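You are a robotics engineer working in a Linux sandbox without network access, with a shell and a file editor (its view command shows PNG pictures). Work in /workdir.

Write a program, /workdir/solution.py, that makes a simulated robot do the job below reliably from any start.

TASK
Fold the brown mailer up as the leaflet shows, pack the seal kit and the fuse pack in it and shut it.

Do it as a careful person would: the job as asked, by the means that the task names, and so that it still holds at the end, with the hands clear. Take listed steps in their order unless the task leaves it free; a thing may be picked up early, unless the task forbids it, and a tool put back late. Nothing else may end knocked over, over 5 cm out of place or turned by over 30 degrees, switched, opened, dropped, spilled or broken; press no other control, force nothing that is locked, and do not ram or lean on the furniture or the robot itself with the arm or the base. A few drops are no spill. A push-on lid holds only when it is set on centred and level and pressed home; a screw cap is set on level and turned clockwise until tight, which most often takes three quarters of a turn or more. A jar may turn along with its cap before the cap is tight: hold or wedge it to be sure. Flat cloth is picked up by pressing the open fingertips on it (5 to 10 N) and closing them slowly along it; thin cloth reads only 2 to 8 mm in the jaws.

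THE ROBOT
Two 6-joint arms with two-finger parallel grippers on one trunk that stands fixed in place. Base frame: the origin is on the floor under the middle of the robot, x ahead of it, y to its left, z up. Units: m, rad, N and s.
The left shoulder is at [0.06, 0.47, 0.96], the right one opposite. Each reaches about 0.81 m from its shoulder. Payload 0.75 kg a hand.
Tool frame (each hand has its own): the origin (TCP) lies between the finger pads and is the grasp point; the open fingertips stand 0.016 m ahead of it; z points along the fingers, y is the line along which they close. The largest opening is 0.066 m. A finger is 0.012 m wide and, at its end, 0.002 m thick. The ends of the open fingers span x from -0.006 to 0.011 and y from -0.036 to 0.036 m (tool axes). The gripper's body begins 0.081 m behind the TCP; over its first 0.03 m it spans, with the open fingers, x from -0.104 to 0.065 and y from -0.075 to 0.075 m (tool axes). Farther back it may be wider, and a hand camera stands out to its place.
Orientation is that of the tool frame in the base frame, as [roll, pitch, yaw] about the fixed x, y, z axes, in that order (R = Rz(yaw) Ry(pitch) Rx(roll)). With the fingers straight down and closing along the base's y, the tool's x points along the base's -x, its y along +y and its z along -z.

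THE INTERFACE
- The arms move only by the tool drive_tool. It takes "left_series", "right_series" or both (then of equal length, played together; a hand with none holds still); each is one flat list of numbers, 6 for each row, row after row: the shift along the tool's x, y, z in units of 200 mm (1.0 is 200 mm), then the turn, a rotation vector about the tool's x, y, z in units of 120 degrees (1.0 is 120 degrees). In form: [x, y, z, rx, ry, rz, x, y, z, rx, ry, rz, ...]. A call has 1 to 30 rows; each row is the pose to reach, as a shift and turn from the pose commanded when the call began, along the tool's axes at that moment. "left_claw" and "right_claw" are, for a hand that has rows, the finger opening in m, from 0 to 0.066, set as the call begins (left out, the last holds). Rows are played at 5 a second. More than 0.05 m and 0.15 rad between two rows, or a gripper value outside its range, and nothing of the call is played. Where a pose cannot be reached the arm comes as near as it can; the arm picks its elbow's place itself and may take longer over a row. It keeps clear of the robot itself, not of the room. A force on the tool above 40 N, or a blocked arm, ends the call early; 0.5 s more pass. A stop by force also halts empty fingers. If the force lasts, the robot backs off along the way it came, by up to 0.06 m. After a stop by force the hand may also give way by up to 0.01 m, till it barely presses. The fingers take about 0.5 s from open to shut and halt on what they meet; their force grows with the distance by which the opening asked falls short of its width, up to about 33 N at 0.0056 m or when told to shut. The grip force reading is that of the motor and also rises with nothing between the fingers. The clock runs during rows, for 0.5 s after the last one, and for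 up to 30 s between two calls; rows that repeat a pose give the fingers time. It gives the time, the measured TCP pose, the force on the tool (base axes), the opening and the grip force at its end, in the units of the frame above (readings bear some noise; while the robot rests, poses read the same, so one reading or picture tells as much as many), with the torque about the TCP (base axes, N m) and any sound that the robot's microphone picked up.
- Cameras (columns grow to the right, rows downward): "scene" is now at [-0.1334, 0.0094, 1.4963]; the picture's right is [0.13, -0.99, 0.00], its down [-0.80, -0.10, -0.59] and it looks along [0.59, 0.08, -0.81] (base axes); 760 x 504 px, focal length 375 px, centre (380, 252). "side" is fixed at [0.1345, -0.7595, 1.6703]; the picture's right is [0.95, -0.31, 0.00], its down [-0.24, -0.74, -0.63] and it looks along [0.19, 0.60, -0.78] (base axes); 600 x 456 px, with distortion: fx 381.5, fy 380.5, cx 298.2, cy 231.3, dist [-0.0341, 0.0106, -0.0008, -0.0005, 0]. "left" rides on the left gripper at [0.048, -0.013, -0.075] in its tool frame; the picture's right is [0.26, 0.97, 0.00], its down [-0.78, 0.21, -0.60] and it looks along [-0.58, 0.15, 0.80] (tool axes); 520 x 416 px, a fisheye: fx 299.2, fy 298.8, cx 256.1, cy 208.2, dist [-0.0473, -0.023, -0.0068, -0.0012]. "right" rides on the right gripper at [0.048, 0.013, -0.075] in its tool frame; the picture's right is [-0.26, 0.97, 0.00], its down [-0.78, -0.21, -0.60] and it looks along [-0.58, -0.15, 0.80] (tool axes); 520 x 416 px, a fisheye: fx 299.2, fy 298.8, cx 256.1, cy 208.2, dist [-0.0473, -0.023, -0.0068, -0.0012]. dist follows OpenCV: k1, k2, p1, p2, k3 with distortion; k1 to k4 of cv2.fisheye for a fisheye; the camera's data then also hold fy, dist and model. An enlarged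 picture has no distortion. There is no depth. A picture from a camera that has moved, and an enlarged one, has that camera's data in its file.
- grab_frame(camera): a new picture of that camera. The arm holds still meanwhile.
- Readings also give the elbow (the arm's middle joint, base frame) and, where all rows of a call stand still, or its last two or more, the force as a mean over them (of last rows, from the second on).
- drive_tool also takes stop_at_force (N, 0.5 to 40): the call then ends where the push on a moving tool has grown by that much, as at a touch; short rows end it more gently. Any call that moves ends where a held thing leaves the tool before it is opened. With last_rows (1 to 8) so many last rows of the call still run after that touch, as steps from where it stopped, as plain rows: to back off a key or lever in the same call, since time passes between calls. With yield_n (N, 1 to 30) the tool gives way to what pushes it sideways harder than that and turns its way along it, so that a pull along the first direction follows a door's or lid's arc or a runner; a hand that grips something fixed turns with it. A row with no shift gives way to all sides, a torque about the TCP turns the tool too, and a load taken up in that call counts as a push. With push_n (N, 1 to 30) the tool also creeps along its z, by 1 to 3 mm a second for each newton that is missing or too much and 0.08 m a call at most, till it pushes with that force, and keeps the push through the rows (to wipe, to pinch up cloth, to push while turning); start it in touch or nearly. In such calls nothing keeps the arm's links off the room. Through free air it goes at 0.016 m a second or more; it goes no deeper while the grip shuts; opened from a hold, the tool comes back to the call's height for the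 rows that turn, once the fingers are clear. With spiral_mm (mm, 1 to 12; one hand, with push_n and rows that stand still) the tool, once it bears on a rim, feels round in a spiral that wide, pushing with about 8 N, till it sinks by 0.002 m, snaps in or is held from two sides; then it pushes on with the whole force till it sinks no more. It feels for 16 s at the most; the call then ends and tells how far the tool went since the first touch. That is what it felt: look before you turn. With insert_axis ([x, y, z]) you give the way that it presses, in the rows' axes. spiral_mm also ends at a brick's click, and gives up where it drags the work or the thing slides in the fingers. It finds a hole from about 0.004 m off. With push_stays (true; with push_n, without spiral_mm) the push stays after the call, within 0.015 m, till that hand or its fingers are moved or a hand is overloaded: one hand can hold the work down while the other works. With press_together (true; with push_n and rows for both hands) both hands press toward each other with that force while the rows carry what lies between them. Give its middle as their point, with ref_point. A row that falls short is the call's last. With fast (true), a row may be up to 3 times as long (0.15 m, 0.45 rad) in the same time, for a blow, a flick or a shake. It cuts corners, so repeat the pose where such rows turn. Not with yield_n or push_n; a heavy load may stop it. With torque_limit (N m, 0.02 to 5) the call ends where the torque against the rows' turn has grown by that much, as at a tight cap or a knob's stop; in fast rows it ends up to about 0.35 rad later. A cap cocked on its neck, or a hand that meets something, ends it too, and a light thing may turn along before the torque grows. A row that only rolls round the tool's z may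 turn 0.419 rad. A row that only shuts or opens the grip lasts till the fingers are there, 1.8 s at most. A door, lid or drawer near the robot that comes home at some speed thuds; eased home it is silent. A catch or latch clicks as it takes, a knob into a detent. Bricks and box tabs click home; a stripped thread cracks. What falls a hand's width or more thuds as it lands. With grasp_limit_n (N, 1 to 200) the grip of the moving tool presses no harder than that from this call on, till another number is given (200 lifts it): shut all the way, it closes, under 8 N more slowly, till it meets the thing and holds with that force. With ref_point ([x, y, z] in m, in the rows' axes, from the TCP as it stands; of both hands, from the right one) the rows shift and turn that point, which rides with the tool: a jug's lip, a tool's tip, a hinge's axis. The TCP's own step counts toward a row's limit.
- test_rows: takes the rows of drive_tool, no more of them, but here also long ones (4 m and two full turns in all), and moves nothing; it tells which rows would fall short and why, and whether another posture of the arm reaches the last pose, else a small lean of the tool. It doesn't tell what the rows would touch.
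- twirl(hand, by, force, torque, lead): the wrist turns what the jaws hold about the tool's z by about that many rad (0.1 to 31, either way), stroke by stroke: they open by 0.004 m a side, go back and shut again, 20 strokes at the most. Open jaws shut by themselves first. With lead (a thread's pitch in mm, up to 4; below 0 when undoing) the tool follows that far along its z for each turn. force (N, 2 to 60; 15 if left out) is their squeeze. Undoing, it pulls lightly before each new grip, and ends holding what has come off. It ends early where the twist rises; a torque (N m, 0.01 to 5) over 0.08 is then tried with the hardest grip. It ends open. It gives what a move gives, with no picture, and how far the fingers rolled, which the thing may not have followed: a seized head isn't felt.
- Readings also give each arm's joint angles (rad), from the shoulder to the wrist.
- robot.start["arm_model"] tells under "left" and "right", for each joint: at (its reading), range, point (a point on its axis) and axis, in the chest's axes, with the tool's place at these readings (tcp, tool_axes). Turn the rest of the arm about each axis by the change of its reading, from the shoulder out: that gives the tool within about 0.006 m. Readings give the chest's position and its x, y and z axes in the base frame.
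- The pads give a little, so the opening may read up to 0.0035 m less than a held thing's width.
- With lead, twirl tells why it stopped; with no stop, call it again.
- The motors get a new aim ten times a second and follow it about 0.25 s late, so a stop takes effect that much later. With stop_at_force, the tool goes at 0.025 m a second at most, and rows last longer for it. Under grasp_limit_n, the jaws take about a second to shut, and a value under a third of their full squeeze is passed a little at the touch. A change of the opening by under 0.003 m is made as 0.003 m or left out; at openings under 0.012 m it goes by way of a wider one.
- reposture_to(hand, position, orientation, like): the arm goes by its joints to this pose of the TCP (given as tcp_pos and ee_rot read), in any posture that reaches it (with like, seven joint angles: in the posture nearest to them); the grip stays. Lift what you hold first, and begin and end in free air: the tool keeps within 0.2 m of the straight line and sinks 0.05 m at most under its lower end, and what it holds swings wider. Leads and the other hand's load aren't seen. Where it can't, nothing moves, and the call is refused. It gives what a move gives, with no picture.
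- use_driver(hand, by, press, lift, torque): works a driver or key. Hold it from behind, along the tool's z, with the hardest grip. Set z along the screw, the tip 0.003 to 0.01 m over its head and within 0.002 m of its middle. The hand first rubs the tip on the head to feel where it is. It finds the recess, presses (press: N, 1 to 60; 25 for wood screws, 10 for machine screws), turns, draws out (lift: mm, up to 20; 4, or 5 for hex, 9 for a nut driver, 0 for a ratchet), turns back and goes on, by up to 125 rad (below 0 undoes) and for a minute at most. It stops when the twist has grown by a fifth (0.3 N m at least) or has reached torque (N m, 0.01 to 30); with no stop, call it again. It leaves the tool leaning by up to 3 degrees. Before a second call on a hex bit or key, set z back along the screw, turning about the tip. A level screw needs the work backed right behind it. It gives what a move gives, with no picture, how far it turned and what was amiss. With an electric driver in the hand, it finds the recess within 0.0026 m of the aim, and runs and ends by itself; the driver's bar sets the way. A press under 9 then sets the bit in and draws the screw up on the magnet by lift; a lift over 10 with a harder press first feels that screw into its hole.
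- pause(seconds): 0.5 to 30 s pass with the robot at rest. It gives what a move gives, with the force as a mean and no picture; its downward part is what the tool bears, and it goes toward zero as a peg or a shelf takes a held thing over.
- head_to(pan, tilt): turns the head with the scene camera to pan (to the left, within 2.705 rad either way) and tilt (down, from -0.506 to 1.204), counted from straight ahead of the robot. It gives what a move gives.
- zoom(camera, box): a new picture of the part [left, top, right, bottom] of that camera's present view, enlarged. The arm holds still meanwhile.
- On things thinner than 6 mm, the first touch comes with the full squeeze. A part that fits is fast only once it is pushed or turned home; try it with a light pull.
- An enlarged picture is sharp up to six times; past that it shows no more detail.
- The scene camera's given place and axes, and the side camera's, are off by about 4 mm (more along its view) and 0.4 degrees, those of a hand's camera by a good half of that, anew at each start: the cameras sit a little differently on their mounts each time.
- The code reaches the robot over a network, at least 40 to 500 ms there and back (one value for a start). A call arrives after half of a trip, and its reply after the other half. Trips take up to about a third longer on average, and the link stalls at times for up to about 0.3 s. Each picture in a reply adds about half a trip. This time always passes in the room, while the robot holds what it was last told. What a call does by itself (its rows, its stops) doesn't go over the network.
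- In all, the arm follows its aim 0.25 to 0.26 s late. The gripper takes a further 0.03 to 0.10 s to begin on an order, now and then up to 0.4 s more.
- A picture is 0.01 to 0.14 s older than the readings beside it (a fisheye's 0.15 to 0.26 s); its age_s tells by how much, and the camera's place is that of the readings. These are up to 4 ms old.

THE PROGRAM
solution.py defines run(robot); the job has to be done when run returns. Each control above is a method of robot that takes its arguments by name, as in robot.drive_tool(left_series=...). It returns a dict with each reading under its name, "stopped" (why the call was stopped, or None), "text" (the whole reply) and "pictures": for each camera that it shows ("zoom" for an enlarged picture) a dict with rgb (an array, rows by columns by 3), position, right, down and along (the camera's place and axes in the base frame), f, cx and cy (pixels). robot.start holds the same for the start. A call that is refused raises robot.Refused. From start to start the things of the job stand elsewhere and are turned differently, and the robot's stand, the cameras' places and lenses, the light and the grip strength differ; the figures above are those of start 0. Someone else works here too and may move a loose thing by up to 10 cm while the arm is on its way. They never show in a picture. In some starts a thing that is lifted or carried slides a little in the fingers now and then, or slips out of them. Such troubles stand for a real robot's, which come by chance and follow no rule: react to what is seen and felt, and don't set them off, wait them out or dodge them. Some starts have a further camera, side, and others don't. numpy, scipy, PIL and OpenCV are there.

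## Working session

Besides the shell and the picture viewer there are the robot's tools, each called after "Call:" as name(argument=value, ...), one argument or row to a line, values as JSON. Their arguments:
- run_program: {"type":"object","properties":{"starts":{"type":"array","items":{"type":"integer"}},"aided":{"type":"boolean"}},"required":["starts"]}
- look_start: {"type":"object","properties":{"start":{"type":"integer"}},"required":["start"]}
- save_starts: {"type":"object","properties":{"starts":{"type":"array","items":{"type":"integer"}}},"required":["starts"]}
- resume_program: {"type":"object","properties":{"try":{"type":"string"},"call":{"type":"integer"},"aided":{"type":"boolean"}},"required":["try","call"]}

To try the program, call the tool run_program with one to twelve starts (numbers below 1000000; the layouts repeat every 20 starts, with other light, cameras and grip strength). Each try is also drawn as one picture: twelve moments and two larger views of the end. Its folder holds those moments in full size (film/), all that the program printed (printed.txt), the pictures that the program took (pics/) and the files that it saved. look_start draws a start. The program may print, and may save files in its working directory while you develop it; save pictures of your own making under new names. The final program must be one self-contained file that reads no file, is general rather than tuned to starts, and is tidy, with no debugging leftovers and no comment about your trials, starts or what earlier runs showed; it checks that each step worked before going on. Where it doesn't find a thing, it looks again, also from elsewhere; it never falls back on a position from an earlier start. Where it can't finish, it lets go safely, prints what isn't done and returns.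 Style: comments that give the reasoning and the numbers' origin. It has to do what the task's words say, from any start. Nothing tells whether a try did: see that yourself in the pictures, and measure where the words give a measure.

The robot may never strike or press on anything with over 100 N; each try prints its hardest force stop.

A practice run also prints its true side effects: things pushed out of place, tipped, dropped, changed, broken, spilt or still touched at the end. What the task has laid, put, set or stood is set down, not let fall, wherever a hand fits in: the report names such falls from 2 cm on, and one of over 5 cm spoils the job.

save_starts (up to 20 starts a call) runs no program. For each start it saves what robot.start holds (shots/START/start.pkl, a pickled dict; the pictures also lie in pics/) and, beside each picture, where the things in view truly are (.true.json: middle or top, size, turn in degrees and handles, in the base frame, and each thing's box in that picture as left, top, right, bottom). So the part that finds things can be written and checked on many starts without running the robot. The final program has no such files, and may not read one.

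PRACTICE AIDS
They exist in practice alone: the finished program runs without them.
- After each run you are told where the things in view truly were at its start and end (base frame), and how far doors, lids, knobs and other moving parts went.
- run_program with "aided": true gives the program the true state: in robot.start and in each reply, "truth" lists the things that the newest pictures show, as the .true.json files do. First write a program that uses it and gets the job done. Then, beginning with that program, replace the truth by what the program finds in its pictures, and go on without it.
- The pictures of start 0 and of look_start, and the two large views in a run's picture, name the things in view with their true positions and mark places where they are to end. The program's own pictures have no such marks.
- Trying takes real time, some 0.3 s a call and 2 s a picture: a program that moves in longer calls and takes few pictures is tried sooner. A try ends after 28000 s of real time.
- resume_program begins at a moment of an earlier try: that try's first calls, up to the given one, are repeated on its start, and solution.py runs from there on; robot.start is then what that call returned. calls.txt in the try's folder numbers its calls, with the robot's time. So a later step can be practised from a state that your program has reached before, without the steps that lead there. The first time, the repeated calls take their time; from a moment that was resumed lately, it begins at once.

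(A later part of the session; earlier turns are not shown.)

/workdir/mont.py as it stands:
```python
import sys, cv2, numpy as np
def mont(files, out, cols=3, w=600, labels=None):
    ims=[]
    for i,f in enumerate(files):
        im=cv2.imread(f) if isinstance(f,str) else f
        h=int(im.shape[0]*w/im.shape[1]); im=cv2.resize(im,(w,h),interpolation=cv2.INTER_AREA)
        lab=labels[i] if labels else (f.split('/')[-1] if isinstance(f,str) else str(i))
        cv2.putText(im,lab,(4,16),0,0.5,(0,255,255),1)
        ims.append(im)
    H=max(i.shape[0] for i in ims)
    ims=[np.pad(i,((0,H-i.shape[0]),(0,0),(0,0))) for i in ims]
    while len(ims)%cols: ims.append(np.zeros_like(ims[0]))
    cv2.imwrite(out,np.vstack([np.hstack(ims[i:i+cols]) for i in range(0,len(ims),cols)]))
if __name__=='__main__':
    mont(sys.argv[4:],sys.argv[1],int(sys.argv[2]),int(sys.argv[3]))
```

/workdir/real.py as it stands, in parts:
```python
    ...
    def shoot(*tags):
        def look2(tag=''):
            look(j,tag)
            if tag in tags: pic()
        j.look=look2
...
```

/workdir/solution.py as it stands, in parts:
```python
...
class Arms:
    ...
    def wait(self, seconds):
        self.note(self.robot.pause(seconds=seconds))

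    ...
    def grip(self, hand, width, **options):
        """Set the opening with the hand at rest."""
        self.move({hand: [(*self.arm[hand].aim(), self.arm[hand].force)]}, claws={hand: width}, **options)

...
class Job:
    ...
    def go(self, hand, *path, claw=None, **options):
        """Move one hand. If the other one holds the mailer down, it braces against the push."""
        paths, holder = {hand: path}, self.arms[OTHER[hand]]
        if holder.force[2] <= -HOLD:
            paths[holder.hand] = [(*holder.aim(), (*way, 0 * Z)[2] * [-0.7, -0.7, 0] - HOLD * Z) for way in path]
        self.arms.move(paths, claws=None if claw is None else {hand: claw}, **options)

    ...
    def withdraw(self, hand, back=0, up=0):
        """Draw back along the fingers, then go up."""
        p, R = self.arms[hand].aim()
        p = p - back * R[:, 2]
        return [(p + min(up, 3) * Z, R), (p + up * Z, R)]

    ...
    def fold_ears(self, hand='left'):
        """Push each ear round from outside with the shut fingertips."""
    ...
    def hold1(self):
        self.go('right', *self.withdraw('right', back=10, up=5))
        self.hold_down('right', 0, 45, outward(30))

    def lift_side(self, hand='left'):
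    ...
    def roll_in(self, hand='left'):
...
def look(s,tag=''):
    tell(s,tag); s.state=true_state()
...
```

```bash
cd /workdir && cat over.py real.py loc.py setst.py last.sh
```

```text
# ---- dev overlay: truth instead of vision
LONG={'front':'front wall','back':'back wall','lid':'lid','tuck':'tuck flap'}
for s_ in SIDE:
    for a_,b_ in(('front ear',)*2,('back ear',)*2,('wing','lid wing'),('outer','outer wall'),('top','wall top'),('inner','inner wall')): LONG[s_+' '+a_]=s_+' '+b_
TR={}; LAST={}
def remember(r):
    TR.update({t['name'].replace('brown mailer ',''):t for t in r.get('truth',[])}); LAST['n']=LAST.get('n',-1)+1; LAST['t']=r.get('time',LAST.get('t'))
    if r.get('stopped'): print('STOP',LAST['n'],r['stopped'][:90])
    for k in r:
        if 'reach' in k or 'body' in k or 'sound' in k or 'heard' in k: print('  >',LAST['n'],k,str(r[k])[:100])
    return r
class Spy:
    def __init__(s,robot): s.r=robot; s.start=remember(robot.start); s.Refused=robot.Refused
    def __getattr__(s,n): return lambda **k:remember(getattr(s.r,n)(**k))
def true_state():
    m=TR['brown mailer']; psi=m['yaw']+90
    if 'left outer wall' in TR and 'right outer wall' in TR:
        d=np.array(TR['left outer wall']['pivot'])-TR['right outer wall']['pivot']; psi+=np.clip(np.degrees(np.arctan2(-d[0],d[1]))-psi,-.5,.5)
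    return dict(x=m['centre'][0]*1000,y=m['centre'][1]*1000,yaw=psi,**{n:TR.get(l,{}).get('now',0.) for n,l in LONG.items()})
def brief(st): return '%.0f %.0f %.1f | '%(st['x'],st['y'],st['yaw'])+' '.join('%s=%.0f'%(''.join(w[0] for w in n.split()) if ' ' in n else n,st[n]) for n in LONG if abs(st[n]-LAST.get('st',{}).get(n,0))>1.5)
def tell(s,tag):
    st=true_state(); print(LAST['n'],'%.0fs'%LAST['t'],tag,brief(st),'tilt %s'%TR['brown mailer']['tilt'] if TR['brown mailer']['tilt'] else '','w',*[round(s.arms[h].width) for h in SIDE],'e',*[round(np.linalg.norm(s.arms[h].pose()[0]-s.arms[h].aim()[0])) for h in SIDE])
    LAST['st']={n:st[n] if abs(st[n]-LAST.get('st',{}).get(n,0))>1.5 else LAST.get('st',{}).get(n,0) for n in LONG}
def look(s,tag=''):
    tell(s,tag); s.state=true_state()
Job.look=look; Job.tell=tell

def trace(j,shift=-33):
    go=j.go
    def go2(hand,*a,**k):
        go(hand,*a,**k); e=j.arms[hand].pose()[0]-j.arms[hand].aim()[0]; print('   ',LAST['n'],hand,j.tip(hand,shift).round(1),'e',e.round(1),brief(true_state()))
    j.go=go2
Job.trace=trace
np.set_printoptions(suppress=True)

LOG=[]; note0=Arms.note
def note(s,reply):
    note0(s,reply); LOG.extend(np.r_[LAST['n'],SIDE[h],a.goal,a.sense,a.force,a.command,a.reading] for h,a in s.arm.items()); return reply
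Arms.note=note
"""real.py steps... : build solution.py for an aided run"""
import sys,glob
src=''.join(open(f).read() for f in sorted(glob.glob('src/*.py')))+open('over.py').read()
src+='''
KNOWN={343:([-3.3,-17.6,26.1,-28.9,-57.5,6.6],[0.7,0.1,-3.7,0.1,3.1,2.8]),329:([15.1,5.6,-6.4,-35.5,23.4,3.8],[-13.6,-8.2,4.9,46.5,5.3,-27])}
def run(robot):
    j=Job(Spy(robot)); j.look('begin')
    for h,o in zip(SIDE,KNOWN[343]): j.arms[h].offset=np.array(o)/1000
    j.arms['left'].offset[1]+=0.003
    j.robot.head_to(pan=0.,tilt=0.95)
    for h in SIDE:
        p,R=j.arms[h].pose()
        if p[2]<830 and abs(p[1])<150:
            j.arms.grip(h,max(j.arms[h].width+12,20)); j.go(h,(p+(850-p[2])*Z,R))
        j.arms.reposture(h,np.array([380,300.*SIDE[h],920]),rot(Z,-150*SIDE[h])@DOWN)
    def pic(): j.robot.zoom(camera='scene',box=[265,145,495,297])
    def side(): j.robot.zoom(camera='side',box=[190,100,400,260])
    def shoot(*tags):
        def look2(tag=''):
            look(j,tag)
            if tag in tags: pic()
        j.look=look2
    try:
'''+''.join('        %s\n'%a for x in sys.argv[1:] for a in (open(x).read().splitlines() if x.endswith('.py') else [x]))+'''    except Failed as e: print('FAILED',e)
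    finally: np.save('log.npy',np.array(LOG))
'''
open('solution.py','w').write(src)
"""loc.py start from_snapshot steps... [-v az,el,span,first,last,n,z] [k=v]"""
import sys,glob,pickle,time,traceback
from sim import Sim
import os; os.system('rm -f tmp/a.png'); A=sys.argv[1:]; st=int(A[0]); P={a.split('=')[0]:float(a.split('=')[1]) for a in A if '=' in a}; view=A[A.index('-v')+1] if '-v' in A else None
G={}; exec(''.join(open(f).read() for f in sorted(glob.glob('src/*.py')))+open('over.py').read(),G)
s=Sim(st,**P); s.view=view
if P.get('clear',1) and A[1]=='-':
    for n,y in(('seal kit',.4),('fuse pack',-.4)): s.d.joint(n).qpos[:2]=.5,y*1.15
if A[1]!='-': s.load(pickle.load(open(f'tmp/snap_{st}_{A[1]}.pkl','rb')))
s.n=0; j=G['Job'](G['Spy'](s)); j.look('begin'); t=time.time()
for h in j.arms.arm: j.arms[h].command=s.qc[h]
try:
    for a in A[2:]:
        if a=='-v': break
        if '=' in a: continue
        f,*args=a.split(':'); getattr(j,f)(*args)
        if not set(P)-{'trace','near'}: pickle.dump(s.save(),open(f'tmp/snap_{st}_{a}.pkl','wb'))
except Exception: print(traceback.format_exc()[-300:])
print('real %.0fs'%(time.time()-t))
if view:
    v=[float(x) for x in view.split(',')]; s.sheet('tmp/a.png',v[0],v[1],(0,v[7] if len(v)>7 else 0,v[6] if len(v)>6 else 70),v[2],int(v[5]) if len(v)>5 else 12,calls=v[3:5] or None)
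"""setst.py name x y yaw k=v ... : make a local snapshot with these rest angles"""
import sys,pickle
from sim import *
s=Sim(6); d=s.d; A=sys.argv
d.joint('floor').qpos[:]=[float(A[2])/1000,float(A[3])/1000,.74,cos(float(A[4])/2),0,0,sin(float(A[4])/2)]
short={(''.join(w[0] for w in n.split()) if ' ' in n else n):n for n in LONG}
for a in A[5:]:
    k,v=a.split('='); v=[float(x) for x in v.split('/')]; j=s.m.joint(short[k]); d.qpos[j.qposadr]=np.radians(v[0]); s.m.qpos_spring[j.qposadr]=np.radians(v[-1])
for n,y in(('seal kit',.4),('fuse pack',-.4)): d.joint(n).qpos[:2]=.5,y*1.15
for i,h in enumerate(SIDE): s.qc[h]=solve(h,np.array([380,300.*SIDE[h],920]),rot(Z,-150*SIDE[h])@DOWN); d.qpos[s.ix[h]]=s.qc[h]; d.ctrl[6*i:6*i+6]=s.target(h)
mujoco.mj_forward(s.m,d); s.run(0.04); s.run(2); print({k:round(v) for k,v in s.state().items() if abs(v)>1}); pickle.dump(s.save(),open(f'tmp/snap_6_{A[1]}.pkl','wb'))
#!/bin/bash
# last.sh cols width [first] [count] : montage of the newest run's pictures
cd /workdir; date; D=${D:-$(ls -d runs/* | sort -V | tail -1)}; echo $D
python mont.py tmp/a.png ${1:-3} ${2:-520} $(ls $D/pics/*.png | grep -v /000_ | sort -V | tail -n +${3:-1} | head -${4:-24})
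```

```bash
cd /workdir && cat > tmp/x.py <<'E'
shoot('left','free','over','narrow','pinched','open','away')
j.hold1()
j.fold_ears()
j.lift_side()
j.roll_in()
j.arms.wait(2)
j.arms.grip('left',30)
j.look('open')
j.go('left',*j.withdraw('left',up=90))
j.look('away')
E
python real.py tmp/x.py && tail -20 solution.py
```

```text
    def pic(): j.robot.zoom(camera='scene',box=[265,145,495,297])
    def side(): j.robot.zoom(camera='side',box=[190,100,400,260])
    def shoot(*tags):
        def look2(tag=''):
            look(j,tag)
            if tag in tags: pic()
        j.look=look2
    try:
        shoot('left','free','over','narrow','pinched','open','away')
        j.hold1()
        j.fold_ears()
        j.lift_side()
        j.roll_in()
        j.arms.wait(2)
        j.arms.grip('left',30)
        j.look('open')
        j.go('left',*j.withdraw('left',up=90))
        j.look('away')
    except Failed as e: print('FAILED',e)
    finally: np.save('log.npy',np.array(LOG))
```

Call:
resume_program(
  try="033_start6",
  call=64,
  aided=true,
)

```text
start 6: the program ran to its end; ended at 236 s after 42 calls; force stops 0; side effects: spares mailer is still touched; spares mailer left inner is still touched; picture: runs/034_start6/film.png
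truly, at the start (base frame, m): brown mailer middle [0.343, -0.005, 0.741], turned -83.0 degrees; seal kit middle [0.539, 0.279, 0.749], turned 55.0 degrees; brown mailer inside top [0.347, -0.004, 0.743], turned -83.0 degrees; fuse pack middle [0.5, -0.23, 0.749], turned -88.0 degrees; brown mailer left outer wall middle [0.327, 0.124, 0.741], turned to -0.0 degrees (shut 90.0, open 0.0); brown mailer left wall top middle [0.323, 0.159, 0.741], turned to 0.0 degrees (shut 90.0, open 0.0); brown mailer left inner wall middle [0.318, 0.193, 0.741], turned to 0.0 degrees (shut 90.0, open 0.0); brown mailer left back ear middle [0.416, 0.126, 0.741], turned to 0.0 degrees (shut 90.0, open 0.0); brown mailer left front ear middle [0.239, 0.104, 0.741], turned to -0.0 degrees (shut 90.0, open 0.0); brown mailer back wall middle [0.433, 0.006, 0.741], turned to -0.0 degrees (shut 90.0, open 0.0); brown mailer front wall middle [0.253, -0.016, 0.741], turned to 0.0 degrees (shut 90.0, open 0.0); brown mailer left lid wing middle [0.508, 0.127, 0.741], turned to 0.0 degrees (shut 90.0, open 0.0); brown mailer lid middle [0.521, 0.017, 0.741], turned to -0.0 degrees (shut 90.0, open 0.0); brown mailer right outer wall middle [0.359, -0.134, 0.741], turned to -0.0 degrees (shut 90.0, open 0.0); brown mailer right back ear middle [0.446, -0.114, 0.741], turned to 0.0 degrees (shut 90.0, open 0.0); brown mailer right front ear middle [0.269, -0.136, 0.741], turned to -0.0 degrees (shut 90.0, open 0.0)
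truly, at the end (base frame, m): brown mailer middle [0.403, 0.0, 0.741], turned -90.0 degrees; seal kit middle [0.545, 0.275, 0.749], turned 57.0 degrees; brown mailer inside top [0.407, 0.0, 0.743], turned -90.0 degrees; fuse pack middle [0.5, -0.23, 0.749], turned -88.0 degrees; brown mailer left inner wall middle [0.402, 0.1, 0.818], turned to 72.5 degrees (shut 90.0, open 0.0); brown mailer left wall top middle [0.402, 0.128, 0.801], turned to 18.8 degrees (shut 90.0, open 0.0); brown mailer left front ear middle [0.358, 0.1, 0.779], turned to 78.1 degrees (shut 90.0, open 0.0); brown mailer left outer wall middle [0.402, 0.113, 0.77], turned to 62.6 degrees (shut 90.0, open 0.0); brown mailer front wall middle [0.333, 0.0, 0.771], turned to 70.5 degrees (shut 90.0, open 0.0); brown mailer right outer wall middle [0.403, -0.13, 0.742], turned to 0.0 degrees (shut 90.0, open 0.0); brown mailer back wall middle [0.473, 0.0, 0.771], turned to 69.5 degrees (shut 90.0, open 0.0); brown mailer left back ear middle [0.448, 0.1, 0.779], turned to 77.6 degrees (shut 90.0, open 0.0); brown mailer right front ear middle [0.331, -0.121, 0.769], turned to -6.8 degrees (shut 90.0, open 0.0); brown mailer right back ear middle [0.478, -0.121, 0.768], turned to -13.1 degrees (shut 90.0, open 0.0); brown mailer right wall top middle [0.403, -0.165, 0.742], turned to -0.0 degrees (shut 90.0, open 0.0); brown mailer left lid wing middle [0.523, 0.11, 0.843], turned to -1.1 degrees (shut 90.0, open 0.0)
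truly, parts that move: brown mailer left outer wall turns from 90 (shut) to 0 (open) degrees: -0 at the start, -0 to 97 on the way, 62.6 at the end; brown mailer left wall top turns from 90 (shut) to 0 (open) degrees: 0 at the start, -0.9 to 35.7 on the way, 18.8 at the end; brown mailer left inner wall turns from 90 (shut) to 0 (open) degrees: 0 at the start, -0.1 to 110 on the way, 72.5 at the end; brown mailer left back ear turns from 90 (shut) to 0 (open) degrees: 0 at the start, 0 to 121.2 on the way, 77.6 at the end; brown mailer left front ear turns from 90 (shut) to 0 (open) degrees: -0 at the start, -15.2 to 138.1 on the way, 78.1 at the end; brown mailer back wall turns from 90 (shut) to 0 (open) degrees: -0 at the start, -0 to 82.2 on the way, 69.5 at the end; brown mailer front wall turns from 90 (shut) to 0 (open) degrees: 0 at the start, 0 to 142.8 on the way, 70.5 at the end; brown mailer left lid wing turns from 90 (shut) to 0 (open) degrees: 0 at the start, -1.1 to 0 on the way, -1.1 at the end
0 155s begin 403 1 0.0 | front=82 back=82 lid=-22 rfe=-7 rbe=-13  w 20 0 e 0 0
10 180s ear 402 0 0.0 | back=71 lbe=121  w 0 0 e 3 3
11 182s left 402 0 0.0 | lbe=64  w 0 0 e 1 3
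14 189s ear 402 0 0.3 | front=70 lfe=138  w 0 0 e 3 3
15 191s left 402 0 0.3 | lfe=73  w 0 0 e 2 3
20 202s   z0 0.9 dz 52.1 short 0.7 402 0 0.3 | lt=13 li=44  w 66 0 e 7 3
21 204s pried 402 0 0.3 | lt=-1 li=18  w 66 0 e 0 3
23 208s under 402 0 0.3 | lo=4 lt=3 li=23  w 40 0 e 2 3
24 213s up 402 0 0.3 | back=68 lfe=88 lbe=88 lo=86 li=20  w 40 0 e 4 3
25 216s free 402 0 0.3 | lfe=73 lo=43  w 40 0 e 2 3
28 221s upright 402 0 0.3 | lfe=88 lo=87 li=22  w 66 0 e 1 3
29 223s over 402 0 0.3 | lfe=110 lbe=110 lo=97 lt=36 li=48  w 66 0 e 3 3
31 224s down 402 0 0.3 | lfe=103 lbe=103 lo=95 lt=31 li=84  w 52 0 e 8 3
32 226s narrow 402 0 0.3 | lfe=96 lbe=96 lo=92 lt=19 li=105  w 40 0 e 22 3
34 227s narrow 402 0 0.3 | lfe=92 lbe=92 li=107  w 39 0 e 30 3
37 230s pinched 402 0 0.3 | lfe=89 lbe=89 lo=90 lt=18 li=109  w 38 0 e 32 3
40 234s open 403 0 0.3 |   w 37 0 e 32 3
STOP 42 stopped in row 5 (left hand): the held thing left the tool; the commanded pose is now the 
FAILED stopped in row 5 (left hand): the held thing left the tool; the commanded pose is now the measured one
```

```bash
cd /workdir && ./last.sh 3 600 1 9
```

```text
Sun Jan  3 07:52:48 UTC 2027
runs/034_start6
```

View /workdir/tmp/a.png

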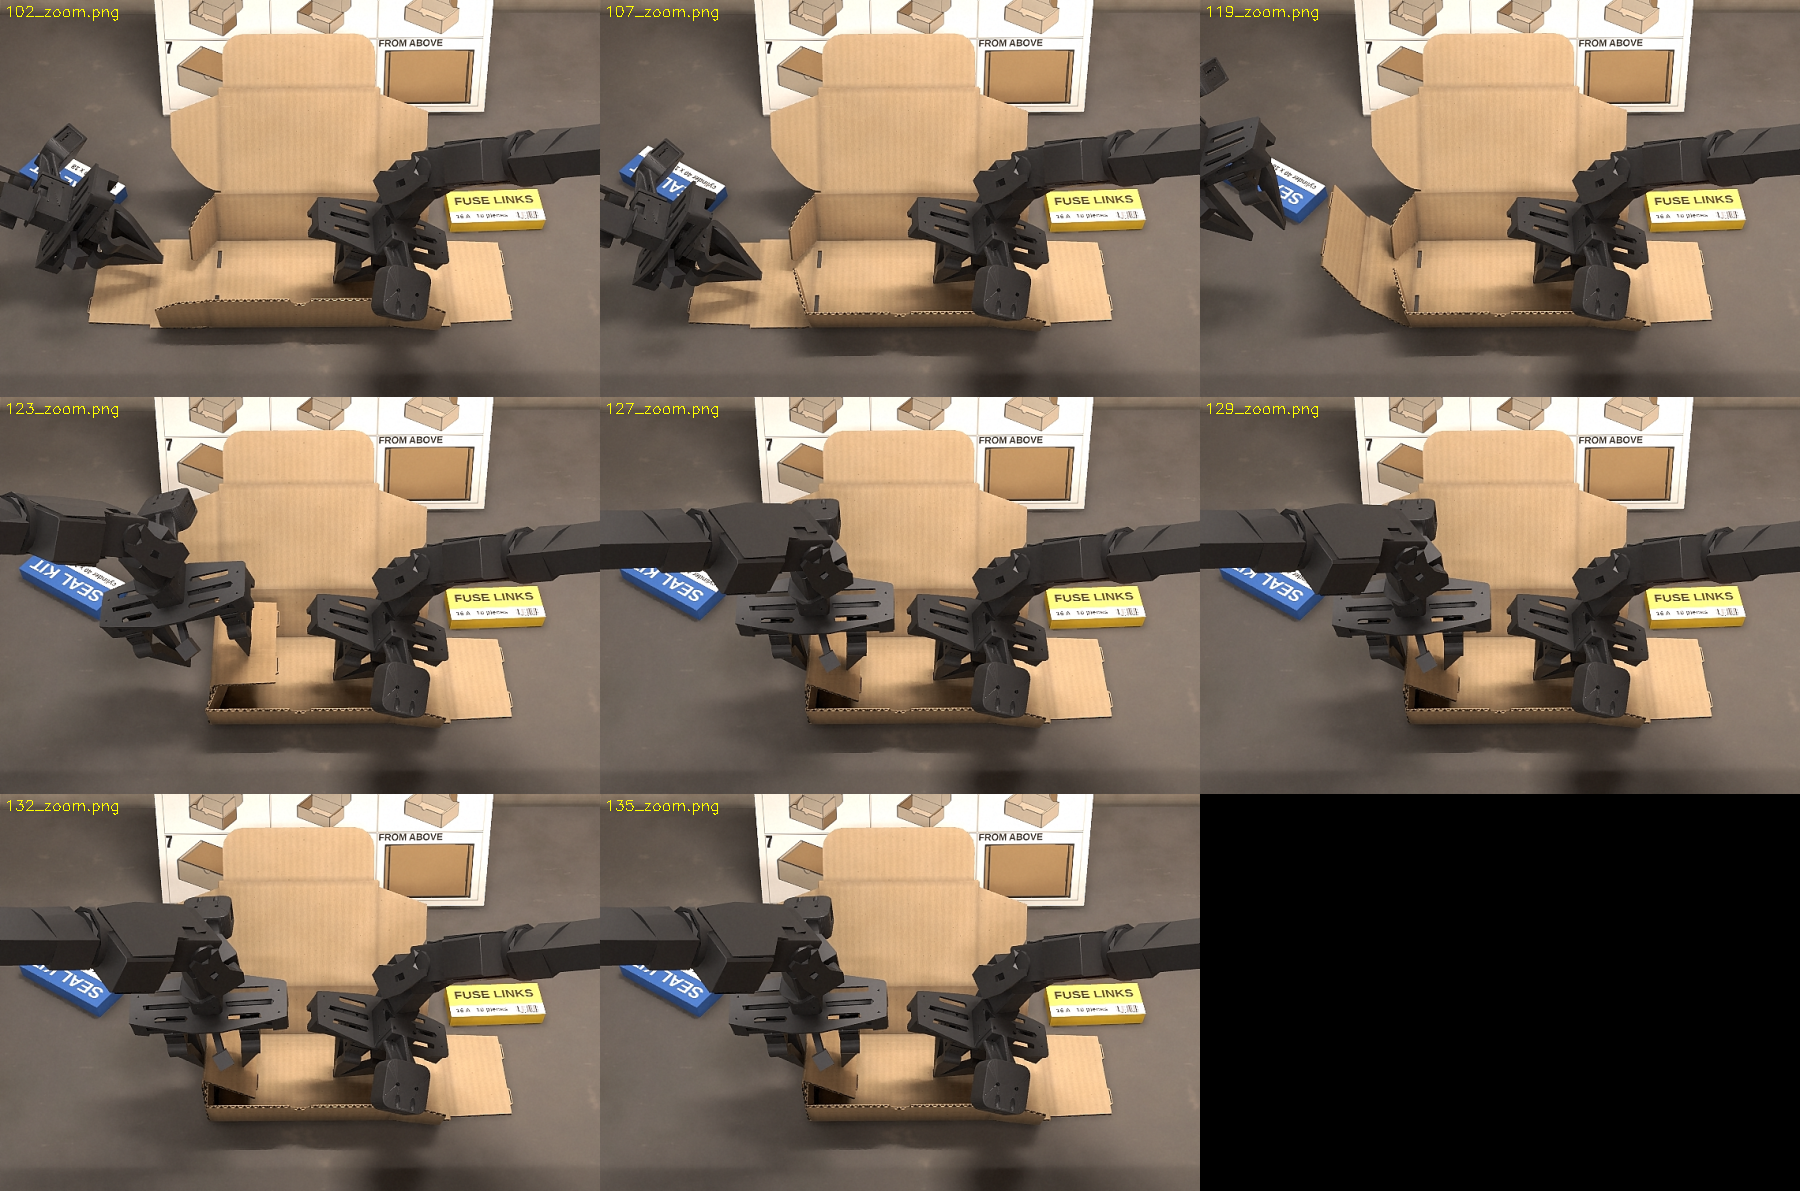

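```bash
cd /workdir
cat sim.py | head -120; sed -n '64,110p' runs/034_start6/calls.txt | cut -c1-90
```

```text
"""Local stand-in for the robot (my own rough model)."""
import sys,json,glob,pickle,time,mujoco,os
for f in('a_base','b_arm','c_mailer'): exec(open(f'/workdir/src/{f}.py').read())
LONG={'front':'front wall','back':'back wall','lid':'lid','tuck':'tuck flap'}
for s_ in SIDE:
    for a_,b_ in(('front ear',)*2,('back ear',)*2,('wing','lid wing'),('outer','outer wall'),('top','wall top'),('inner','inner wall')): LONG[s_+' '+a_]=s_+' '+b_
V=lambda v:' '.join('%.6g'%x for x in np.ravel(v)); M=lambda v:V(np.array(v,float)/1000)
ITEMS={'seal kit':(125,52,19),'fuse pack':(110,48,18)}
def layout(st):
    T={}
    for f in glob.glob(f'/workdir/shots/{st%20}/pics/*.true.json'):
        for t in json.load(open(f))['things']: T.setdefault(t['name'],t)
    return T
def build(st,P):
    T=layout(st); m=T['brown mailer']; psi=m['yaw']+90; meshes=[]
    def mesh(pts): meshes.append(f'<mesh name="m{len(meshes)}" vertex="{M(pts)}"/>'); return f'm{len(meshes)-1}'
    def panel(n):
        par,way,cr,o=PANELS[n]; area=cv2.contourArea(o.astype(np.float32))
        c=f'name="{n}" mass="{area*0.5e-6}" friction="{P["card"]}" contype="2" conaffinity="3" rgba=".85 .65 .42 1"'
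        g=f'<geom type="box" pos="{M([*o.mean(0),THICK/2])}" size="{M([*np.abs(o-o.mean(0)).min(0),THICK/2])}" {c}/>' if len(o)==4 else f'<geom type="mesh" mesh="{mesh([[*p,z] for p in o for z in(0,THICK)])}" {c}/>'
        k=P['k']*np.linalg.norm(o[0]-o[-1])/1000
        j=f'<joint name="{n}" pos="{M(way*cr+Z*THICK/2)}" axis="{V(np.cross(way,Z))}" stiffness="{k}" damping="{k*0.02}" armature="3e-5" frictionloss="{k*0.07}" solimpfriction="0.99 0.99 0.001" solreffriction="0.005 1" range="-90 175"/>' if par else '<freejoint name="floor"/>'
        pos='' if par else f'pos="{m["centre"][0]} {m["centre"][1]} 0.74" euler="0 0 {psi}"'
        return f'<body name="{n}" {pos}>{j}{g}'+''.join(panel(c) for c in PANELS if PANELS[c][0]==n)+'</body>'
    def arm(h):
        K=STIFFNESS/1000; J=lambda i,ax:f'<joint name="{h}{i}" axis="{ax}" damping="{K[i]*0.1}" armature="{K[i]*0.002}" frictionloss="{K[i]*FRICTION[i]}" solimpfriction="0.99 0.99 0.001" solreffriction="0.005 1"/>'
        ct='contype="4" conaffinity="11"' if h=='left' else 'contype="8" conaffinity="7"'
        G=lambda n,x:f'<geom name="{h}:{n}" {x} {ct} mass="0.05" friction="{P["finger"]}" rgba=".2 .2 .22 1"/>'
        box=lambda n,lo,hi:G(n,f'gap="{P["near"]/1000}" type="box" pos="{M((np.array(lo)+hi)/2+[0,0,HAND])}" size="{M((np.array(hi)-lo)/2)}"')
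        fing=''.join(f'<body gravcomp="1"><joint name="{h}f{s}" type="slide" axis="0 {s} 0" damping="60" armature="0.2"/>'+G(f'finger{s}',f'type="mesh" condim="4" priority="1" solref="0.012 1" solimp="0.98 0.998 0.001" mesh="{mesh([[x*w,s*y,HAND-d] for d,w,ys in((0,6,(0,2)),(4,7,(0,3.5)),(63,28,(10,26)),(88,20,(10,26))) for x in(1,-1) for y in ys])}"')+'</body>' for s in(1,-1))
        hand=box('rail',(-30,-75,-116),(25,75,-91))+box('motor',(-25,-25,-200),(25,25,-116))+box('d405',(-115,-22,-151),(-60,22,-106))+box('mount',(-60,-15,-151),(-25,15,-125))+box('fish',(40,-13*SIDE[h]-11,-110),(65,-13*SIDE[h]+11,-86))
        return f'''<body pos="{M(shoulder(h))}" gravcomp="1">{J(0,"0 0 1")}{J(1,"0 1 0")}{G("upper",f'type="box" pos="0.01 0 .16" size=".03 .035 .16"')}
<body pos="{M([UPPER_X,0,UPPER_Z])}" gravcomp="1">{J(2,"0 1 0")}{J(3,"0 0 1")}{G("fore",'type="box" pos="0 0 .15" size=".022 .035 .16"')}
<body pos="0 0 .3" gravcomp="1">{J(4,"0 1 0")}{J(5,"0 0 1")}{hand}{fing}</body></body></body>'''
    lf=[max(.6,m['centre'][0]+.305)+.045,m['centre'][1]+.07,.872]
    items=''.join(f'<body name="{n}" pos="{T[n]["centre"][0]} {T[n]["centre"][1]} {0.74+s[2]/2000}" euler="0 0 {T[n]["yaw"]}"><freejoint name="{n}"/><geom name="{n}" type="box" size="{M(np.array(s)/2)}" mass="0.04" friction="0.5" contype="1" conaffinity="3" rgba="{c} 1"/></body>' for (n,s),c in zip(ITEMS.items(),('.15 .35 .7','.95 .75 .15')))
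    body=panel('floor')+arm('left')+arm('right')
    act=''.join(f'<position joint="{h}{i}" kp="{STIFFNESS[i]/1000}"/>' for h in SIDE for i in range(6))+''.join(f'<position joint="{h}f{s}" kp="11800" forcerange="-{P["grip"]} {P["grip"]}"/>' for h in SIDE for s in(1,-1))
    return f'''<mujoco><option timestep="0.002" integrator="implicitfast" cone="elliptic" impratio="10" iterations="30" tolerance="1e-7"><flag multiccd="enable"/></option>
<default><geom solref="0.005 1" solimp="0.99 0.998 0.001"/></default><asset>{''.join(meshes)}</asset><worldbody>
<geom name="table" type="plane" pos="0.5 0 0.74" size=".39 .6 .1" friction="{P['table']}" contype="1" conaffinity="3" rgba=".33 .3 .3 1"/>
<geom name="deck" type="box" pos="0 0 0.823" size=".18 .6 .01" contype="1" conaffinity="3" rgba=".28 .27 .27 1"/>
<geom name="leaflet" type="box" pos="{V(lf)}" xyaxes="{V(rot(Y,18)[:,:2].T)}" size=".002 .21 .139" contype="1" conaffinity="3" rgba="1 .95 .88 1"/>
{items}{body}</worldbody><equality>{''.join(f'<joint joint1="{h}f1" joint2="{h}f-1" solref="0.005 1" solimp="0.99 0.99 0.001"/>' for h in SIDE)}</equality><actuator>{act}</actuator></mujoco>'''
class Sim:
    class Refused(Exception): pass
    def __init__(s,st,**P):
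        s.P=P={'card':.5,'finger':.6,'table':.55,'k':1.,'set':1.,'grip':30,'off':0,'near':6,**P}; s.m=m=mujoco.MjModel.from_xml_string(build(st,P)); s.d=d=mujoco.MjData(m)
        real=pickle.load(open(f'/workdir/shots/{st%20}/start.pkl','rb')); s.rng=np.random.default_rng(st)
        s.ix={h:[m.joint(f'{h}{i}').qposadr[0] for i in range(6)] for h in SIDE}; s.names=[n for n in PANELS if n!='floor']; s.hx=[m.joint(n).qposadr[0] for n in s.names]
        s.off={h:s.rng.normal(size=6)*[.015,.015,.015,.04,.04,.04]*P['off'] for h in SIDE}
        s.qc={h:Arm(h,real).reading for h in SIDE}; s.claw={h:.033 for h in SIDE}; s.n=0; s.film=[]; s.locked=set(); s.touch={}; s.view=None
        for i,h in enumerate(SIDE):
            d.qpos[s.ix[h]]=s.qc[h]+s.off[h]; d.ctrl[6*i:6*i+6]=s.target(h)
            for k in(1,-1): d.joint(f'{h}f{k}').qpos=.033
        d.ctrl[12:]=.033; s.gn=[m.geom(i).name for i in range(m.ngeom)]; s.faces={}; s.run(0.2); s.start=s.out()
        s.cam=dict(position=np.array([-0.1356,0,1.4944]),along=np.array([np.cos(.95),0,-np.sin(.95)]),right=np.array([0,-1.,0]),f=375.,cx=380.,cy=252.); s.cam['down']=np.cross(s.cam['along'],s.cam['right'])
    def save(s): return dict(qpos=s.d.qpos.copy(),ctrl=s.d.ctrl.copy(),spring=s.m.qpos_spring.copy(),stiff=s.m.jnt_stiffness.copy(),t=s.d.time,o=(dict(s.qc),dict(s.claw),s.n,set(s.locked)))
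    def load(s,z): s.d.qpos[:]=z['qpos']; s.d.ctrl[:]=z['ctrl']; s.m.qpos_spring[:]=z['spring']; s.m.jnt_stiffness[:]=z['stiff']; s.d.time=z['t']; s.qc,s.claw,s.n,s.locked=z['o']; mujoco.mj_forward(s.m,s.d); s.start=s.out()
    def target(s,h):
        q=s.qc[h]; tip,R,A,O=chain(h,q); return q-SAG*np.cross(A,O[3]+100*R[:,2]-O)[:,2]+s.off[h]
    def run(s,T):
        m,d=s.m,s.d; c0=d.ctrl[:12].copy(); c1=np.r_[s.target('left'),s.target('right')]; n=max(1,int(round(T/0.04))); cl=np.repeat([s.claw['left'],s.claw['right']],2); Fs=[]
        for i in range(n):
            d.ctrl[:12]=c0+(c1-c0)*(i+1)/n; d.ctrl[12:]+=np.clip(cl-d.ctrl[12:],-.0027,.0027)
            if i>20 and abs(d.qvel).max()<0.05: d.time+=0.04
            else: mujoco.mj_step(m,d,20)
            if i>=n-5: Fs.append(s.forces())
            a=np.degrees(d.qpos[s.hx]); r=np.degrees(m.qpos_spring[s.hx]); e=a-r; sg=np.sign(e); f=s.P['set']
            for e0,c,rate in((20.3,.55*f,1),(13.7,.63*f,.008)):
                r=r+rate*sg*np.maximum(0,abs(a-r)-e0-(1/c-1)*abs(r))*c
            m.qpos_spring[s.hx]=np.radians(r)
        for h in SIDE:
            b=d.body(h+' inner'); f=d.body('floor'); p=f.xmat.reshape(3,3).T@(b.xpos+b.xmat.reshape(3,3)@[0,.229*SIDE[h],.0014]-f.xpos)*1000
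            if h not in s.locked and abs(p[1]*SIDE[h]-91.3)<1.2 and p[2]<6 and d.joint(h+' inner').qpos>1:
                s.locked.add(h); print('   click',h)
                for k in(' outer',' top',' inner'): j=m.joint(h+k); m.qpos_spring[j.qposadr]=np.pi/2; j.stiffness=3
        F={h:np.median([f[h] for f in Fs],0) for h in SIDE}
        s.F=F
        if s.view: s.film.append((s.n+1,d.qpos.copy()))
        return max(np.linalg.norm(f) for f in F.values())
    def forces(s):
        m,d=s.m,s.d
        F={h:np.zeros(3) for h in SIDE}; w=np.zeros(6)
        for i in range(d.ncon):
            c=d.contact[i]; a,b=s.gn[c.geom1],s.gn[c.geom2]
            if ':' in a+b or {a,b}&{'leaflet','deck'} or({a,b}&set(ITEMS) and 'table' not in(a,b)):
                mujoco.mj_contactForce(m,d,i,w); f=c.frame.reshape(3,3).T@w[:3]
                for g,k in((a,-1),(b,1)):
                    if ':' in g: F[g.split(':')[0]]+=k*f
                if 'finger' not in a+b or {a,b}&{'leaflet','deck'}: s.touch[a+'/'+b]=max(s.touch.get(a+'/'+b,-99),round(float(w[0]),1) if w[0]>0 else -round(float(c.dist)*1000))
        return F
    def state(s):
        f=s.d.body('floor'); R=f.xmat.reshape(3,3)
        return dict(x=f.xpos[0]*1000,y=f.xpos[1]*1000,yaw=np.degrees(np.arctan2(R[1,0],R[0,0])),**dict(zip(s.names,np.degrees(s.d.qpos[s.hx]))))
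    def out(s,stopped=None,pics={}):
        d=s.d; r={'stopped':stopped,'pictures':pics,'time':d.time,'text':''}; s.n+=1
        if s.touch: print('   touch',s.n,' '.join('%s=%s'%(k.replace('left','L').replace('right','R'),'%gN'%v if v>0 else '%gmm'%-v) for k,v in s.touch.items())); s.touch={}
        for h in SIDE:
            q=d.qpos[s.ix[h]]-s.off[h]; p,R=chain(h,q)[:2]; g=-SIDE[h]
            r[h+'_tcp_pos']=(p-TIP*R[:,2])/1000; r[h+'_ee_rot']=Rotation.from_matrix(R).as_euler('xyz'); r[h+'_joint angles']=np.insert(q*[g,1,1,g,1,g],2,0); r[h+'_gripper_width']=max(0,2*d.joint(h+'f1').qpos[0])
        T=[]
        for n,b in(('brown mailer','floor'),*((k,k) for k in ITEMS)):
            R=d.body(b).xmat.reshape(3,3); T.append(dict(name=n,centre=d.body(b).xpos.round(3).tolist(),yaw=round(np.degrees(np.arctan2(R[1,0],R[0,0]))-90*(b=='floor'),1),tilt=round(np.degrees(np.arccos(min(1,R[2,2]))))))
        for n in s.names: T.append(dict(name='brown mailer '+LONG[n],now=round(float(np.degrees(d.joint(n).qpos[0])),1),pivot=d.joint(n).xanchor.round(3).tolist()))
        r['truth']=T; return r
    def drive_tool(s,**k):
        H=[h for h in SIDE if h+'_series' in k]; rows={}; warn=set(); lim=3 if k.get('fast') else 1
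        for h in H:
            p0,R0=chain(h,s.qc[h])[:2]; p0=p0-TIP*R0[:,2]; pp,RR=p0,R0; q=s.qc[h]; rows[h]=[]
            for r in np.reshape(k[h+'_series'],(-1,6)):
                p=p0+R0@r[:3]*200; R=R0@Rotation.from_rotvec(r[3:]*120,degrees=True).as_matrix(); q1=solve(h,p+TIP*R[:,2],R,q)
                if np.linalg.norm(p-pp)>50*lim or Rotation.from_matrix(RR.T@R).magnitude()>0.15*lim: raise s.Refused('row too long %.1f %.3f'%(np.linalg.norm(p-pp),Rotation.from_matrix(RR.T@R).magnitude()))
                if min((q1-Q_MIN).min(),(Q_MAX-q1).min())<0.12: warn.add(h+' limit q%d'%(1+np.argmin(np.minimum(q1-Q_MIN,Q_MAX-q1))))
                if q1[4]<0.2: warn.add(h+' singular')
                if abs(q1-q).max()>0.4: warn.add(h+' jump')
                pp,RR,q=p,R,q1; rows[h].append(q)
            assert len(rows[h])<=30
            if h+'_claw' in k: s.claw[h]=k[h+'_claw']/2 if k[h+'_claw']>0 else -0.002
        if warn: print('   WARN',s.n+1,warn)
64 155.3 s drive_tool
65 156.5 s head_to
66 159.4 s reposture_to
67 160.4 s drive_tool
68 162.3 s drive_tool
69 164.1 s reposture_to
70 167.1 s drive_tool
71 169.2 s drive_tool
72 172.3 s drive_tool
73 174.9 s drive_tool
74 180.1 s drive_tool
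75 181.7 s drive_tool
76 181.9 s zoom
77 183.8 s drive_tool
78 188.9 s drive_tool
79 190.6 s drive_tool
80 190.7 s zoom
81 193.3 s drive_tool
82 194.6 s drive_tool
83 196.7 s drive_tool
84 202.2 s drive_tool
85 203.9 s drive_tool
86 206.2 s drive_tool
87 208.2 s drive_tool
88 213.1 s drive_tool
89 216.2 s drive_tool
90 216.3 s zoom
91 217.9 s drive_tool
92 220.6 s drive_tool
93 222.6 s drive_tool
94 222.8 s zoom
95 224.3 s drive_tool
96 226.1 s drive_tool
97 226.2 s zoom
98 227.4 s drive_tool
99 227.5 s zoom
100 228.5 s drive_tool
101 229.5 s drive_tool
102 229.7 s zoom
103 232.4 s pause
104 233.5 s drive_tool
105 233.6 s zoom
106 235.7 s drive_tool
```

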